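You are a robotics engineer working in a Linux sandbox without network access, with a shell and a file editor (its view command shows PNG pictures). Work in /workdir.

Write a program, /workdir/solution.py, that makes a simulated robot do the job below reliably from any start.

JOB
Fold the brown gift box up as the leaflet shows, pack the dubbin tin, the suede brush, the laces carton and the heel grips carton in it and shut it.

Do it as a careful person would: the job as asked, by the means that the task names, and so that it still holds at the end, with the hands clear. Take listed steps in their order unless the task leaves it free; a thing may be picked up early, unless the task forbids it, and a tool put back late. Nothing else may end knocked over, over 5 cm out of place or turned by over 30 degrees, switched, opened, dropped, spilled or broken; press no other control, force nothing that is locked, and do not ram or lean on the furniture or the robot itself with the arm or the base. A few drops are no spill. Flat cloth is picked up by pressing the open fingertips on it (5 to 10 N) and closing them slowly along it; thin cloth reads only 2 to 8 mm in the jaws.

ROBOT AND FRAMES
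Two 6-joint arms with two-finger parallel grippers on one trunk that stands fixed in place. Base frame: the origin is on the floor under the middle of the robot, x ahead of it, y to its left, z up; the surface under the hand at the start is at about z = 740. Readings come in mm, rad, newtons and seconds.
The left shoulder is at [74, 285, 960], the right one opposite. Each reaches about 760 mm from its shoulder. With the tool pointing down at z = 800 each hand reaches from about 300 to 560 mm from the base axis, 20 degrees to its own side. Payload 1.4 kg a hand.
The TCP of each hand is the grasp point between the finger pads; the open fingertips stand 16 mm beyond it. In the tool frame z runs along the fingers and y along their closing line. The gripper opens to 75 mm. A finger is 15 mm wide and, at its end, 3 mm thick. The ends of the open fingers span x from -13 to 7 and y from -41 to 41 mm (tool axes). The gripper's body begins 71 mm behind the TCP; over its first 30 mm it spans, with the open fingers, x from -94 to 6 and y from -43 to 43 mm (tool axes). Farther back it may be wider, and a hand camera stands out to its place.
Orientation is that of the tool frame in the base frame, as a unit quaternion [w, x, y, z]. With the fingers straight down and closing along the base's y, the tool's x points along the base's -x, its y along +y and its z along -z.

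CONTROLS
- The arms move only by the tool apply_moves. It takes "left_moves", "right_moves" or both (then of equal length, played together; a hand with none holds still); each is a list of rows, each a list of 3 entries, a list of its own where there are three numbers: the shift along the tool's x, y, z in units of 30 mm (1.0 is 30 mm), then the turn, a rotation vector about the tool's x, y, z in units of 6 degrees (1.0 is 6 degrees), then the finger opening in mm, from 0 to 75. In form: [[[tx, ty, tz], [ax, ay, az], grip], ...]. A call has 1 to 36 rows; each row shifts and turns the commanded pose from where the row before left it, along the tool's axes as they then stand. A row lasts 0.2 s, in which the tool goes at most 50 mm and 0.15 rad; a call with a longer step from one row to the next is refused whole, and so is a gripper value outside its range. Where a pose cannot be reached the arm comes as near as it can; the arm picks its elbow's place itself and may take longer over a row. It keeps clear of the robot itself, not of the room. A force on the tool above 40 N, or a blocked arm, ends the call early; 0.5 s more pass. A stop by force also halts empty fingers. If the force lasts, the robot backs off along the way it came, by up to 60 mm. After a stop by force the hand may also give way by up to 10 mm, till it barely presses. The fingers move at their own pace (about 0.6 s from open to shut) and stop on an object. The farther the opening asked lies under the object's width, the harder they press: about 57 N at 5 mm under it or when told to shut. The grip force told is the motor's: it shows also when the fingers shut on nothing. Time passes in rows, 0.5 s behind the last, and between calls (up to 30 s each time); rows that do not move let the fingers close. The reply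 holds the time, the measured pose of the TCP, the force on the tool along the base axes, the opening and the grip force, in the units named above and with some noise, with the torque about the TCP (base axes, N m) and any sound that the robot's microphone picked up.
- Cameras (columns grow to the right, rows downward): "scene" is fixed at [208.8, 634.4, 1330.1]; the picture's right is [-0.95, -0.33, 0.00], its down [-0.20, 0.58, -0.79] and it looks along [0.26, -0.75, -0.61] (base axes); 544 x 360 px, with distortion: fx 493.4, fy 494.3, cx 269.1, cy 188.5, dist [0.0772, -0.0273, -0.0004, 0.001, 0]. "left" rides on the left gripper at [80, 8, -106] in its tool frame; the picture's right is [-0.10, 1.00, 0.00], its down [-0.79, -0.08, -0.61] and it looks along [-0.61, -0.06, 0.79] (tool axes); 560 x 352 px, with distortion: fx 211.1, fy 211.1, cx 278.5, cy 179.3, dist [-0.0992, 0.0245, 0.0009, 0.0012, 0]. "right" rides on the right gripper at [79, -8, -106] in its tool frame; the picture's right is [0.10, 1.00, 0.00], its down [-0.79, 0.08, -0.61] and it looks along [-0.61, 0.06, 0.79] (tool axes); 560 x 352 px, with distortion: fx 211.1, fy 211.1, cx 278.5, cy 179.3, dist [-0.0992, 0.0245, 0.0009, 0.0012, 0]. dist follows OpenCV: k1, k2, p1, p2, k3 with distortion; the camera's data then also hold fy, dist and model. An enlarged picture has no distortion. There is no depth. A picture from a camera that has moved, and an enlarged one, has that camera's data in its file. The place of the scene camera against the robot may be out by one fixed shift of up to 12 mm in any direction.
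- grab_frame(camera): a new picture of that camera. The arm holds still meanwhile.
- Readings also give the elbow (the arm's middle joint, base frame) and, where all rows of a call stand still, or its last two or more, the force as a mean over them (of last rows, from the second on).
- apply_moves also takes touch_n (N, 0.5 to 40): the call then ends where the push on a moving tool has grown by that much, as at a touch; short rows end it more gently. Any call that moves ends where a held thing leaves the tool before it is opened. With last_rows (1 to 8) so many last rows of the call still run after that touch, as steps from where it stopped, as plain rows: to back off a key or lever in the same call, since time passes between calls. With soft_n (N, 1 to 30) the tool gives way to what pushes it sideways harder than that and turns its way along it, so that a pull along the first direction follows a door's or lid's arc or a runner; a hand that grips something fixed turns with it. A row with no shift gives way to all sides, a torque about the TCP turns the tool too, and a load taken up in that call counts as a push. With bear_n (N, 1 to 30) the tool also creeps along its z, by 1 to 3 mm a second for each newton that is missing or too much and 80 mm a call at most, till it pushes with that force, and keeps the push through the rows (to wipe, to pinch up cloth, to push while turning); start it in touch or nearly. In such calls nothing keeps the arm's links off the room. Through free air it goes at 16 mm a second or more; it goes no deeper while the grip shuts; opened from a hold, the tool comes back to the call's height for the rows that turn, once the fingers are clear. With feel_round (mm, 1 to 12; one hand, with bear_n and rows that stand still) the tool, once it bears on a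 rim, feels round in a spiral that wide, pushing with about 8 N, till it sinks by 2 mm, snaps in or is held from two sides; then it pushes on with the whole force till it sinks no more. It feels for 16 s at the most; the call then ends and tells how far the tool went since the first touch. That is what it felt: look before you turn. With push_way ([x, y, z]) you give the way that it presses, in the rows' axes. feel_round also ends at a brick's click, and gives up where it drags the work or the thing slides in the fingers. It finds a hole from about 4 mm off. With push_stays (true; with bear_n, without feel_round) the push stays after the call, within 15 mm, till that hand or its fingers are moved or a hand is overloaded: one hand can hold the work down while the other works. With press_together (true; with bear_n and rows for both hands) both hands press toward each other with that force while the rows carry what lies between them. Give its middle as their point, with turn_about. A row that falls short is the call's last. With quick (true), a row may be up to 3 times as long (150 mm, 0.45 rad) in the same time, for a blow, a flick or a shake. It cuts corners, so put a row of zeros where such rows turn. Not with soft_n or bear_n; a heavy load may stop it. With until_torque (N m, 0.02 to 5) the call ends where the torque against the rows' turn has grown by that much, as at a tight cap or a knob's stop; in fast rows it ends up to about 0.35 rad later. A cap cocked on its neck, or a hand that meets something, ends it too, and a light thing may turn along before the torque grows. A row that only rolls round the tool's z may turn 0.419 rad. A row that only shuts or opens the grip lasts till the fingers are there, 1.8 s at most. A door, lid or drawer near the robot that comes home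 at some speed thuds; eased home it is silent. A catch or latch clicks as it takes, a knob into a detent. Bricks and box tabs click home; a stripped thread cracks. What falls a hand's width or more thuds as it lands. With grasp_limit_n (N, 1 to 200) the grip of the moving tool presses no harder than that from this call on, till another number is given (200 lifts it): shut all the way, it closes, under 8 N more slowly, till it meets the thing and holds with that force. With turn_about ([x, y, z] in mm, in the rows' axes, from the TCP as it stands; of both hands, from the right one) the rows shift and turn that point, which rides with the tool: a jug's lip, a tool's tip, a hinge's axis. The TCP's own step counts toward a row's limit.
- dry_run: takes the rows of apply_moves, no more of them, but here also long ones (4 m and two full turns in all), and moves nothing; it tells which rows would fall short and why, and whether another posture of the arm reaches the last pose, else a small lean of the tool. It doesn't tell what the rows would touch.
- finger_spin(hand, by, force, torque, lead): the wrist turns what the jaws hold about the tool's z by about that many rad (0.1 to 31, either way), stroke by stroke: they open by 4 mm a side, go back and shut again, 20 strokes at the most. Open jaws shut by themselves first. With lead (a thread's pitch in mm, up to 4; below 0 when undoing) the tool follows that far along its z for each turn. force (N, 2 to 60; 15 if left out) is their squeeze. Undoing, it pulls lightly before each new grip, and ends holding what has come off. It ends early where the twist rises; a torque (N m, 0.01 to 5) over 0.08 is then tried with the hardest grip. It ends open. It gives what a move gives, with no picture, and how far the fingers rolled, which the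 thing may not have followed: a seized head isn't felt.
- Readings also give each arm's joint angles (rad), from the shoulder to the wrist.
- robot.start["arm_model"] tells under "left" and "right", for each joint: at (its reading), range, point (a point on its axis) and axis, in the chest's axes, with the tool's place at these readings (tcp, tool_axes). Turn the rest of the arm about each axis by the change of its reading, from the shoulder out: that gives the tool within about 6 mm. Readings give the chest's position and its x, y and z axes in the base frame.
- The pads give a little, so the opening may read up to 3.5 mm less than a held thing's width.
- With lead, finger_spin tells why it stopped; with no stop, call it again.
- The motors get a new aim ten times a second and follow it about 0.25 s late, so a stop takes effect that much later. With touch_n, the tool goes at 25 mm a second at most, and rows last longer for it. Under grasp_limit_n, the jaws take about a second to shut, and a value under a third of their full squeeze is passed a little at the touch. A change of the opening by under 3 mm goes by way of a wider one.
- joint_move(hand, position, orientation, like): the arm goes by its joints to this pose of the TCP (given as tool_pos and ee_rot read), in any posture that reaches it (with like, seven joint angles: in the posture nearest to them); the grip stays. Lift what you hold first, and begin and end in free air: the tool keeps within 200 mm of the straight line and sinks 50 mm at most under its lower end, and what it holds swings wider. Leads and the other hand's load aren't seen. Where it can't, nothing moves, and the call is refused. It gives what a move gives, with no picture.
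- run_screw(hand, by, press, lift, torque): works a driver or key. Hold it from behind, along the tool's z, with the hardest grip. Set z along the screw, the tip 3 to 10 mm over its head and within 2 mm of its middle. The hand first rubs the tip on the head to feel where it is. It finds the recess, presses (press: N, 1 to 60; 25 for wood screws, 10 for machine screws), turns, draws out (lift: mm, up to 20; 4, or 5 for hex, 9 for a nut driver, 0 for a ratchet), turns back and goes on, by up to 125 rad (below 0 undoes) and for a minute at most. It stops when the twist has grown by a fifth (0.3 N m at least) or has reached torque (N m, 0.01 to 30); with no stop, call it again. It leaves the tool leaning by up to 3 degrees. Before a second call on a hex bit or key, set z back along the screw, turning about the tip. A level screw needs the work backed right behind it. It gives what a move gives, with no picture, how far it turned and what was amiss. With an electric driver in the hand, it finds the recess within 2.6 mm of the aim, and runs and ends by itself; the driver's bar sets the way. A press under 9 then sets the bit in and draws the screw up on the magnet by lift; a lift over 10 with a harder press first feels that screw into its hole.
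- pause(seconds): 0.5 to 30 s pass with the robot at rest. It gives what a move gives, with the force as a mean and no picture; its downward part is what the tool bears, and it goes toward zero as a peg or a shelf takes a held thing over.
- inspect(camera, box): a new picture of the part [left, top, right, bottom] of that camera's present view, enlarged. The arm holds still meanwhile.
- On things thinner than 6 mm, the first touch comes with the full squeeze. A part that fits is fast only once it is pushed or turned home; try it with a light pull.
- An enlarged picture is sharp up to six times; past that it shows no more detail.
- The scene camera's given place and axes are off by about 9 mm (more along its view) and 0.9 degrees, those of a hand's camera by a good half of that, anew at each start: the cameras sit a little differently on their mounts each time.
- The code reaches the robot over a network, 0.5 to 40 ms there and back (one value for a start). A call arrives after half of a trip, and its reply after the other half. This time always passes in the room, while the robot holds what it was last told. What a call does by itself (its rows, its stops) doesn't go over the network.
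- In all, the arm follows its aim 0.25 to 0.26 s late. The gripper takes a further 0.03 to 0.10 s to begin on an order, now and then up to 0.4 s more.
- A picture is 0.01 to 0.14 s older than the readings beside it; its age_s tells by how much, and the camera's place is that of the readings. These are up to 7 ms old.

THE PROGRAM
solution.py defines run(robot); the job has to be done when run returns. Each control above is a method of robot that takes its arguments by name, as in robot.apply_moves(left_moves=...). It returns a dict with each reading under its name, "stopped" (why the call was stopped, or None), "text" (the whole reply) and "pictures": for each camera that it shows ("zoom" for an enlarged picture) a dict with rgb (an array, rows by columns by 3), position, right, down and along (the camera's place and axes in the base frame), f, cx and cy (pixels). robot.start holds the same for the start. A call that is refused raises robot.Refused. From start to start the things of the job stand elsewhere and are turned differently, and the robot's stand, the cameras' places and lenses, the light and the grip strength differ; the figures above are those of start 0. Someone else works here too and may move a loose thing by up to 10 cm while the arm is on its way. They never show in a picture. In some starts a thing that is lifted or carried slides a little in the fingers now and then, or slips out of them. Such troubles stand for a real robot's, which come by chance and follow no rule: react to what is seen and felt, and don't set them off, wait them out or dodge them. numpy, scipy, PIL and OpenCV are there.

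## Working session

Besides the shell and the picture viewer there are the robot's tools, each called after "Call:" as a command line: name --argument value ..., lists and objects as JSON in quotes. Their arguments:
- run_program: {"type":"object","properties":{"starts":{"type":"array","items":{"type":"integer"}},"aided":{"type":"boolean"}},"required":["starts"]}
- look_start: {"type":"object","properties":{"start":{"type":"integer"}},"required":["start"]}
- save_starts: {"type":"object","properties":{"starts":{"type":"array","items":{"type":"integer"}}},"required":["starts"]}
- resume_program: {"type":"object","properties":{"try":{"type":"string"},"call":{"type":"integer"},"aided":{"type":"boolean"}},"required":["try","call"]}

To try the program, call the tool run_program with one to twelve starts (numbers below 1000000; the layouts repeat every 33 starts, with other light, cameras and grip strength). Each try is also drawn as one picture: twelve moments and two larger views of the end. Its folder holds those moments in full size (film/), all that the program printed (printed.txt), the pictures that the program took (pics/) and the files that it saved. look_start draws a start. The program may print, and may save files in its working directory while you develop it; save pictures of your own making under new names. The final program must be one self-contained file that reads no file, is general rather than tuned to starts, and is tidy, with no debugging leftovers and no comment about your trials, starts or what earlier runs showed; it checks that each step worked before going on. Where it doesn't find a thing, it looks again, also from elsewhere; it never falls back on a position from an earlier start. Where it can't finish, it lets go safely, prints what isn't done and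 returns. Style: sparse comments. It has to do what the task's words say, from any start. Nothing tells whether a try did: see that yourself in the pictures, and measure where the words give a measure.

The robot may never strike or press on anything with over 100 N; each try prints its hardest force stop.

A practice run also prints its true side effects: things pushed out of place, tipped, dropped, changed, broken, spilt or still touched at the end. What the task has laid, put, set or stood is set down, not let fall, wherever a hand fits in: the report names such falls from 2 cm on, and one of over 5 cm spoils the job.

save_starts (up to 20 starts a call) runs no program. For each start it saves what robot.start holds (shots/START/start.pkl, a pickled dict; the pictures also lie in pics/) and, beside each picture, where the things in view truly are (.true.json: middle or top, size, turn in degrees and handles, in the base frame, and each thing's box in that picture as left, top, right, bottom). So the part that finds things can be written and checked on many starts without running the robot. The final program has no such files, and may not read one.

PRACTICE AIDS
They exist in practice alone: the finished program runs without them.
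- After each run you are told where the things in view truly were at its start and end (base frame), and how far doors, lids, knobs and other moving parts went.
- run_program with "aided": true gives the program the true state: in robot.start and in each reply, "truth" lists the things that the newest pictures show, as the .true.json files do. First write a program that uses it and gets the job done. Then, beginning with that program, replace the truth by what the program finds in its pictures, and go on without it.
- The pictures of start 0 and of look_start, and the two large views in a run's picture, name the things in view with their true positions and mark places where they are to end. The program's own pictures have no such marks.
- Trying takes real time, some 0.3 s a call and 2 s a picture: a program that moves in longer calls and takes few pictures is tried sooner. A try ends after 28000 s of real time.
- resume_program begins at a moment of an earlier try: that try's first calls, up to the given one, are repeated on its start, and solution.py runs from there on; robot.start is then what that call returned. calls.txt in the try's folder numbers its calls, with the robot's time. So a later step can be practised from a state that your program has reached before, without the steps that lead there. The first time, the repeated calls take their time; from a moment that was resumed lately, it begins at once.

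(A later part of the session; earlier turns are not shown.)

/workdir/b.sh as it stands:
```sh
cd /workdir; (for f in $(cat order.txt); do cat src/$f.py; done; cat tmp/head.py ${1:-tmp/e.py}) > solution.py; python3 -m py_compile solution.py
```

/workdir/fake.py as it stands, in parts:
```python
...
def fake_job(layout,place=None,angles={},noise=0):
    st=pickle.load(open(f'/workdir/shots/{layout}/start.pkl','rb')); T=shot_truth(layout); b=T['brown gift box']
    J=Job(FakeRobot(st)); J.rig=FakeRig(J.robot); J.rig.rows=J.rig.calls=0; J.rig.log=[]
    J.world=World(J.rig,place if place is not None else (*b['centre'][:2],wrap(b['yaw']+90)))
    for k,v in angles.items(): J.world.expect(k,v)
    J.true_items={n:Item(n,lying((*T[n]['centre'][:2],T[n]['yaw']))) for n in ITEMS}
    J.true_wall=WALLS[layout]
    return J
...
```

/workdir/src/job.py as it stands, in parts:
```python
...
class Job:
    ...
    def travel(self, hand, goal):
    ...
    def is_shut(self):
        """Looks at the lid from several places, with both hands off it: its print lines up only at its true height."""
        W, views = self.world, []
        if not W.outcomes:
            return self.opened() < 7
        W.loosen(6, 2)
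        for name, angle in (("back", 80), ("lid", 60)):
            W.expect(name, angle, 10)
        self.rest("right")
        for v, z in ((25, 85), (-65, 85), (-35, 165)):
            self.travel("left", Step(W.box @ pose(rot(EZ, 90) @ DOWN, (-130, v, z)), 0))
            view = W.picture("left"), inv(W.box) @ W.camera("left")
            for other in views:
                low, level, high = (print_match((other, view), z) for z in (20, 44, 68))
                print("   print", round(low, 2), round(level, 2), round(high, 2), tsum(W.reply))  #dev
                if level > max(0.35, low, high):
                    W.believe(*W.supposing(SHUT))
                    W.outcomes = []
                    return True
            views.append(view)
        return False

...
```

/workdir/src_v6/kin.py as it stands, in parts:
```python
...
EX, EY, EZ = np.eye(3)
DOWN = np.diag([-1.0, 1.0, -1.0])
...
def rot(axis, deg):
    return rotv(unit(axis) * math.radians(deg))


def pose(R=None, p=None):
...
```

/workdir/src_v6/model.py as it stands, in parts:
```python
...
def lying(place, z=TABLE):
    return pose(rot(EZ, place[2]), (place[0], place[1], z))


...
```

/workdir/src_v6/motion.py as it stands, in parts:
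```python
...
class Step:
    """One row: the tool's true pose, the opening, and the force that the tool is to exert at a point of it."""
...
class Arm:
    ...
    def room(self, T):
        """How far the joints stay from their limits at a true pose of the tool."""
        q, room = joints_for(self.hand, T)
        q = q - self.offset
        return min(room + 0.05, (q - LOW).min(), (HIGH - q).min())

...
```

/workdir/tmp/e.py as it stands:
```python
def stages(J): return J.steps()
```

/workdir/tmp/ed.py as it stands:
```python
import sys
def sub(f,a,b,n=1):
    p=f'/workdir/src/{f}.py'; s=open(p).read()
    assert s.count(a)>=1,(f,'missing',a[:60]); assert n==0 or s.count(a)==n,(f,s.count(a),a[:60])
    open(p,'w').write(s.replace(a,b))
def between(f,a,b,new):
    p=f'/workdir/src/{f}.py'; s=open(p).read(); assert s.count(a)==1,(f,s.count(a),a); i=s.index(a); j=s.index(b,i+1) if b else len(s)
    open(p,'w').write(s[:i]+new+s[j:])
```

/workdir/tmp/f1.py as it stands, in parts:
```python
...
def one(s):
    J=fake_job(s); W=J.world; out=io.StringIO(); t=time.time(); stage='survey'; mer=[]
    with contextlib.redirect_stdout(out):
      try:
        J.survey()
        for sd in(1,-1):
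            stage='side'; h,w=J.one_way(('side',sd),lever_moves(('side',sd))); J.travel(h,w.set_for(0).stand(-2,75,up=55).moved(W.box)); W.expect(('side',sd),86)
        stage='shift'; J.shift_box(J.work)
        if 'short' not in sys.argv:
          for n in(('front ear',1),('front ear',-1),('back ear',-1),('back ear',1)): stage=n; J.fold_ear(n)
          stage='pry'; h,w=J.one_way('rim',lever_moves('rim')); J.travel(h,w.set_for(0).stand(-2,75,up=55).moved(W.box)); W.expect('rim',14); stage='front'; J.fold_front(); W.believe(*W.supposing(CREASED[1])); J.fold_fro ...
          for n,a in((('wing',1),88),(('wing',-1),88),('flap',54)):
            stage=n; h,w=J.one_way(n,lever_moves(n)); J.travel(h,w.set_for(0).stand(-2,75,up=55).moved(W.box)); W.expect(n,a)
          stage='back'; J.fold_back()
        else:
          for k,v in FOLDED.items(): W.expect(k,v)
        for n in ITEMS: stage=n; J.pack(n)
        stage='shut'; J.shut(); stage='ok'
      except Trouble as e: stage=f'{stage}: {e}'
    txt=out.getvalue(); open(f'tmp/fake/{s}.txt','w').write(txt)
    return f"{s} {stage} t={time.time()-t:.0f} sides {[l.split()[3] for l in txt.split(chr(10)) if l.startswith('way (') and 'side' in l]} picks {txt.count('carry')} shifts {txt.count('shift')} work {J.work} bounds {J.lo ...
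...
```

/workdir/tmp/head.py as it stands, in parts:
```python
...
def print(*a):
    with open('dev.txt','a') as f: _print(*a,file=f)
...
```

```bash
cd /workdir && tail -8 tmp/fake/32.txt; grep -n "edge" tmp/fake/{0,1,28,32}.txt; grep -n "cannot reach" -B12 src/motion.py | head -60; grep -n "class Shut" -A95 src/moves.py
```

```text
   carry 33 216
pick suede brush 2.8 left 30 0 [521. 172.] 3 [482.1 -40.7] -8
pick suede brush 2.8 left 30 0 [521. 172.] 3 [482.1 -40.7] -8
   carry 11 89
pick dubbin tin 8.1 left 0 0 [403.9 172. ] -60 [390.7 -36.9] -98
pick dubbin tin 8.1 left 0 0 [403.9 172. ] -60 [390.7 -36.9] -98
   carry 15 91
shut [(10.0, -1, 0), (9.0, -1, 10)]
tmp/fake/0.txt:1:edge []
tmp/fake/1.txt:1:edge []
tmp/fake/28.txt:1:edge []
tmp/fake/32.txt:1:edge []
103-        self.last = reading
104-        self.clicks += str(reading.get("heard")).count("click")
105-        for arm in self.arm.values():
106-            arm.update(reading)
107-            if reading["stopped"]:
108-                arm.aim, arm.sure = arm.read.copy(), False
109-
110-    def play(self, left=None, right=None, **options):
111-        paths = {h: p for h, p in (("left", left), ("right", right)) if p}
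112-        count = max(len(p) for p in paths.values())
113-        for h, path in paths.items():
114-            if min(self.arm[h].room(s.T) for s in path) < -0.005:
115:                raise Trouble(f"the {h} hand cannot reach")
211:class Shut(Across):
212-    """Pushing the lid over with the leading fingertip; the rear one then backs the back wall."""
213-
214-    def __init__(self, *way):
215-        super().__init__("back", *way)
216-        self.touching = FOLDS
217-
218-    def lead(self, back, deg, s, push=0.0, inward=0.0):
219-        return self.step(on_lid(deg, s, CARD / 2 + 1, back), -42, 72, -37.5, polar(-inward, 180 - deg, -push))
220-
221-    def sweep(self, back, lid):
222-        opened, share = 180 - back - lid, 1 if lid < 30 else 0.55
223-        ahead = [(max(b, back), deg, s, push * share, inward) for b, deg, s, push, inward in (
224-            (60, 118, 98, 0.5, 0), (73, 103, 76, 1.5, 0.5), (84, 88, 60, 2.8, 1), (90, 76, 57, 4.2, 1.3), (90, 62, 57, 5, 1),
225-            (90, 47, 57, 5.2, 0.5), (90, 33, 57, 5.2, 0)) if deg < max(opened - 4, 40)]
226-        s = ahead[0][2] + 7
227-        return [self.lead(back - 14, opened + 14, s + 45), self.lead(back - 9, opened + 9, s), *[self.lead(*at) for at in ahead]]
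228-
229-    def claw(self, deg, down, forward, back=90):
230-        """down bears on the lid; forward, beyond the first newton or two, on the back wall."""
231-        place, rear = on_lid(deg, 57 - 0.3 * (32 - deg), CARD / 2 + 1, back), forward ** 2 / (forward ** 2 + down ** 2 + 1)
232-        grip = min((CARD / 2 + polar(33, back)[0] - place[0]) / math.cos(math.radians(42)) - 2, 72)
233-        return self.step(place + polar(grip * rear, -42), -42, grip, grip * (rear - 0.5) - 1.5, (-forward, -down))
234-
235-    def press(self, down):
236-        return self.step(on_lid(1, 52, CARD / 2 + 1), -32, 70, -36.5, (0, -down))
237-
238-    def sample(self):
239-        return [*self.sweep(47, 0)[::2], self.claw(32, 0, 16, 86), self.press(15)]
240-
241-
242-class Tuck(Across):
243-    """Holding the box by its rim; then, with a fingertip on the flap, bending that in and bringing the lid down."""
244-
245-    def __init__(self, *way):
246-        super().__init__("back", *way)
247-        self.touching, self.rest = FOLDS, 54.0
248-
249-    def foot(self, up=0.0, press=0.0):
250-        return self.step((-140 - up / 3, up - CARD / 2), 22, 0, -3, (press / 4, -press))
251-
252-    def flap(self, deg, bent, share=1.0, off=0.0):
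253-        """share is how much of the lid's spring this fingertip bears."""
254-        t, r, along = np.clip((bent - self.rest) / (100 - self.rest), 0, 1), 21, 180 - deg + bent
255-        normal = min(5.5 * (bent - self.rest) + 90 * t ** 3, 340) / r * (off == 0)
256-        drag = (270 * share - normal * (r + polar(125, bent)[0])) / polar(125, bent)[1]
257-        place = on_lid(deg, 125, 0, 90 - 4 * t) + polar(r, along, CARD / 2 + off)
258-        return self.step(place, 12, 0, 1 - 3.5 * t, polar(drag, along, -normal))
259-
260-    def land(self, opened):
261-        return [self.flap(deg, self.rest + more, share) for deg, more, share in (
262-            (opened + 12, 0, 0), (opened + 2, 0, 0), (opened - 2, 5, 0.4), ((opened + 24) / 2, 12, 1))]
263-
264-    def bend(self):
265-        return [self.flap(*at) for at in ((26.5, 80), (25.5, 92), (24.5, 103), (18, 102), (12, 100))]
266-
267-    def leave(self):
268-        return [self.flap(12, 96, 0, 1), self.flap(15, 95, 0, 10), self.flap(22, 95, 0, 35)]
269-
270-    def sample(self):
271-        return [self.foot(60), self.foot(0, 16), *self.land(32)[::3], *self.bend()[2::2], self.leave()[-1]]
272-
273-
274-class Handle(Across):
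275-    """Pinching an upright side."""
276-
277-    def __init__(self, side, *way):
278-        super().__init__(("side", side), *way)
279-        self.touching = [("side", side)]
280-
281-    def at(self, z, grip):
282-        return self.step((0, z), 0, grip, 0)
283-
284-
285-class Ear:
286-    """Pinching an ear of an upright side and turning it round with the wrist, from one angle to another."""
287-
288-    def __init__(self, name, rest, flip, lean, first, last):
289-        self.frame, self.flip, self.lean = crease_frame(name, {("side", name[1]): 87}), flip, lean
290-        self.radius = (54.5 if name[0] == "front ear" else 49.5) - 17 + 2 * flip
291-        self.rest, self.first, self.last, self.touching = rest, max(first, rest), last, [name, ("side", name[1])]
292-        self.key, self.cost = (name, flip, lean), 0.15 * abs(lean - 18 * (flip > 0)) + 0.04 * first + 0.25 * (140 - last)
293-
294-    def at(self, deg, grip, up=0.0):
295-        out, along = (self.frame[:3, 1:3] @ polar(1, a) for a in (deg, max(deg, self.first)))
296-        R = rot(EZ, heading(along * self.flip) + 180) @ DOWN @ rot(EY, -self.lean)
297-        radius = self.radius - 0.12 * max(self.first - deg, 0)
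298-        return Step(tool_at(R, self.frame[:3, 3] + radius * out + up * EZ, vec(1, 0, TIP)), grip)
299-
300-    def closing(self, t, up=0.0):
301-        turn = self.first - self.rest
302-        return self.at(self.first - (turn + 4) * (1 - t), 6 + (30 + 0.6 * turn) * (1 - t), up)
303-
304-    def above(self, z):
305-        return self.closing(0, z)
306-
```

```bash
cd /workdir && sed -i "s/except Trouble as e: stage=f'{stage}: {e}'/except Trouble as e: stage=f'{stage}: {e} '+str([f.name+str(f.lineno) for f in traceback.extract_tb(e.__traceback__)])/" tmp/f1.py && ./py tmp/f1.py 32 short; grep -n "def lower_lid" src/job.py
```

```text
32 shut: the left hand cannot reach ['one21', 'shut757', 'is_shut734', 'travel80', 'play12'] t=4 sides ['10.0', '10.0'] picks 5 shifts 2 work [440. -60. -98.] bounds [ 298.9 -538. ] [731.2 218. ]
674:    def lower_lid(self, push, tuck):
```

```bash
cd /workdir && cat > tmp/t1.py <<'E'
from fake import *
J=fake_job(32); arm=J.rig.arm['left']
for work in ((440,-60),(440,-36),(437,10),(405,10),(405,-60),(460,-82),(460,-38)):
    B=lying((*work,-98))
    print(work,[round(arm.room(B@pose(rot(EZ,90)@DOWN,(u,v,z))),3) for u,v,z in((-130,25,85),(-130,-65,85),(-130,-35,165),(-130,-35,150),(-130,-55,150),(-140,-50,140))])
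E
./py tmp/t1.py; sed -n 1,100p src/motion.py
```

```text
(440, -60) [np.float64(-0.03), np.float64(0.546), np.float64(0.168), np.float64(0.228), np.float64(0.298), np.float64(0.331)]
(440, -36) [np.float64(0.204), np.float64(0.581), np.float64(0.216), np.float64(0.273), np.float64(0.336), np.float64(0.367)]
(437, 10) [np.float64(0.341), np.float64(0.64), np.float64(0.29), np.float64(0.344), np.float64(0.396), np.float64(0.425)]
(405, 10) [np.float64(0.47), np.float64(0.705), np.float64(0.365), np.float64(0.419), np.float64(0.459), np.float64(0.491)]
(405, -60) [np.float64(0.34), np.float64(0.627), np.float64(0.28), np.float64(0.335), np.float64(0.385), np.float64(0.419)]
(460, -82) [np.float64(-0.684), np.float64(0.449), np.float64(-0.032), np.float64(0.06), np.float64(0.181), np.float64(0.217)]
(460, -38) [np.float64(-0.224), np.float64(0.526), np.float64(0.132), np.float64(0.194), np.float64(0.274), np.float64(0.305)]


# ---------------------------------------------------------------- motion

STIFF = vec(80, 80, 80, 10, 10, 10)                 # N m / rad
STICK = np.radians([0.3, 1.15, 1.0, 1.5, 1.4, 1.7])  # lag of each joint behind its aim, from friction
TIP = 16.0


class Trouble(Exception):
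    pass


def jacobian(hand, q, point):
    s = SIDE[hand]
    axes = (-s * EZ, EY, EY, EY, s * EX, s * EZ)
    return np.array([np.cross(F[:3, :3] @ a, point - F[:3, 3]) for F, a in zip(arm_frames(hand, q), axes)]).T


def strain(hand, q, step):
    """How far the joints' aims have to lead for the step's force, and how far the tool's would; it counts as blocked at 150."""
    if not step.force.any():
        return 0 * q, 0.0
    J = jacobian(hand, q, move_pts(step.T, step.at))
    turns = J.T @ step.force / 1000 / STIFF
    lead = np.linalg.norm(J @ turns)
    return turns * min(1, 118 / lead), lead


class Step:
    """One row: the tool's true pose, the opening, and the force that the tool is to exert at a point of it."""

    def __init__(self, T, grip, force=(0, 0, 0), at=(0, 0, TIP)):
        self.T, self.grip, self.force, self.at = T, float(grip), np.array(force, float), np.array(at, float)

    def moved(self, T):
        return Step(T @ self.T, self.grip, T[:3, :3] @ self.force, self.at)

    def slack(self, lift=0.0):
        return Step(pose(p=lift * EZ) @ self.T, self.grip, at=self.at)

    def toward(self, other, t):
        return Step(blend(self.T, other.T, t), self.grip + t * (other.grip - self.grip),
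                    self.force + t * (other.force - self.force), self.at + t * (other.at - self.at))


class Arm:
    def __init__(self, hand, reading):
        self.hand = hand
        self.offset = np.zeros(6)  # true joint angles less the read ones
        self.mount, self.mount_quality = None, 0.0
        self.update(reading)
        self.resync(75)
        self.travel = np.zeros(6)
        self.aim, self.sure = self.read.copy(), True  # the commanded pose, and whether it is known for sure

    def resync(self, grip):
        """Makes the pose that the tool has got to its goal."""
        self.q_goal, self.goal = self.q.copy(), Step(self.true(), grip)
        self.way, self.trim = np.zeros(6), np.zeros(6)

    def update(self, r):
        h = self.hand
        w, x, y, z = r[h + "_ee_rot"]
        self.q = np.array(r[h + "_joint angles"])[[0, 1, 3, 4, 5, 6]]
        self.read = pose(Rotation.from_quat([x, y, z, w]).as_matrix(), r[h + "_tool_pos"])
        self.q += joints_for(h, self.read)[0] - self.q if abs(joints_for(h, self.read)[0] - self.q).max() < 0.02 else 0
        self.width = r[h + "_gripper_width"]
        self.force = np.array(r[h + "_ft_force"])

    def true(self):
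        return arm_frames(self.hand, self.q + self.offset)[-1]

    def set_offset(self, offset):
        self.offset = offset
        self.goal = Step(arm_frames(self.hand, self.q_goal + offset)[-1], self.goal.grip, self.goal.force, self.goal.at)

    def room(self, T):
        """How far the joints stay from their limits at a true pose of the tool."""
        q, room = joints_for(self.hand, T)
        q = q - self.offset
        return min(room + 0.05, (q - LOW).min(), (HIGH - q).min())

    def aim_for(self, step):
        """The pose to command so that friction and the wanted force leave the tool at the step's pose."""
        q = joints_for(self.hand, step.T)[0] - self.offset
        self.way = np.clip(self.way + (q - self.q_goal) / math.radians(0.12), -1, 1)
        self.travel += abs(q - self.q_goal)
        self.trim *= np.exp(-abs(q - self.q_goal) / math.radians(8))
        self.q_goal, self.goal = q, step
        q = q + STICK * self.way + self.trim + strain(self.hand, q + self.offset, step)[0]
        return arm_frames(self.hand, np.clip(q, LOW + 0.01, HIGH - 0.01))[-1]


class Rig:
    def __init__(self, robot):
        self.robot = robot
        self.arm = {h: Arm(h, robot.start) for h in HANDS}
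        self.last = robot.start
        self.clicks, self.lost_at = 0, None
```

```bash
cd /workdir && cat > tmp/p2.py <<'E'
from ed import *
sub('job','''        for v, z in ((25, 85), (-65, 85), (-35, 165)):
            self.travel("left", Step(W.box @ pose(rot(EZ, 90) @ DOWN, (-130, v, z)), 0))
''','''        for v, z in ((25, 85), (-65, 85), (-35, 165)):
            places = [W.box @ pose(rot(EZ, 90) @ DOWN, (-130, v - nearer, z)) for nearer in (0, 10, 20, 30, 45)]
            self.travel("left", Step(max(places, key=lambda T: min(self.rig.arm["left"].room(T), 0.1)), 0))
''')
E
./py tmp/p2.py; sh b.sh; ./py tmp/f1.py 32 short
```

```text
32 ok t=4 sides ['10.0', '10.0'] picks 5 shifts 2 work [440. -60. -98.] bounds [ 298.9 -538. ] [731.2 218. ]
```

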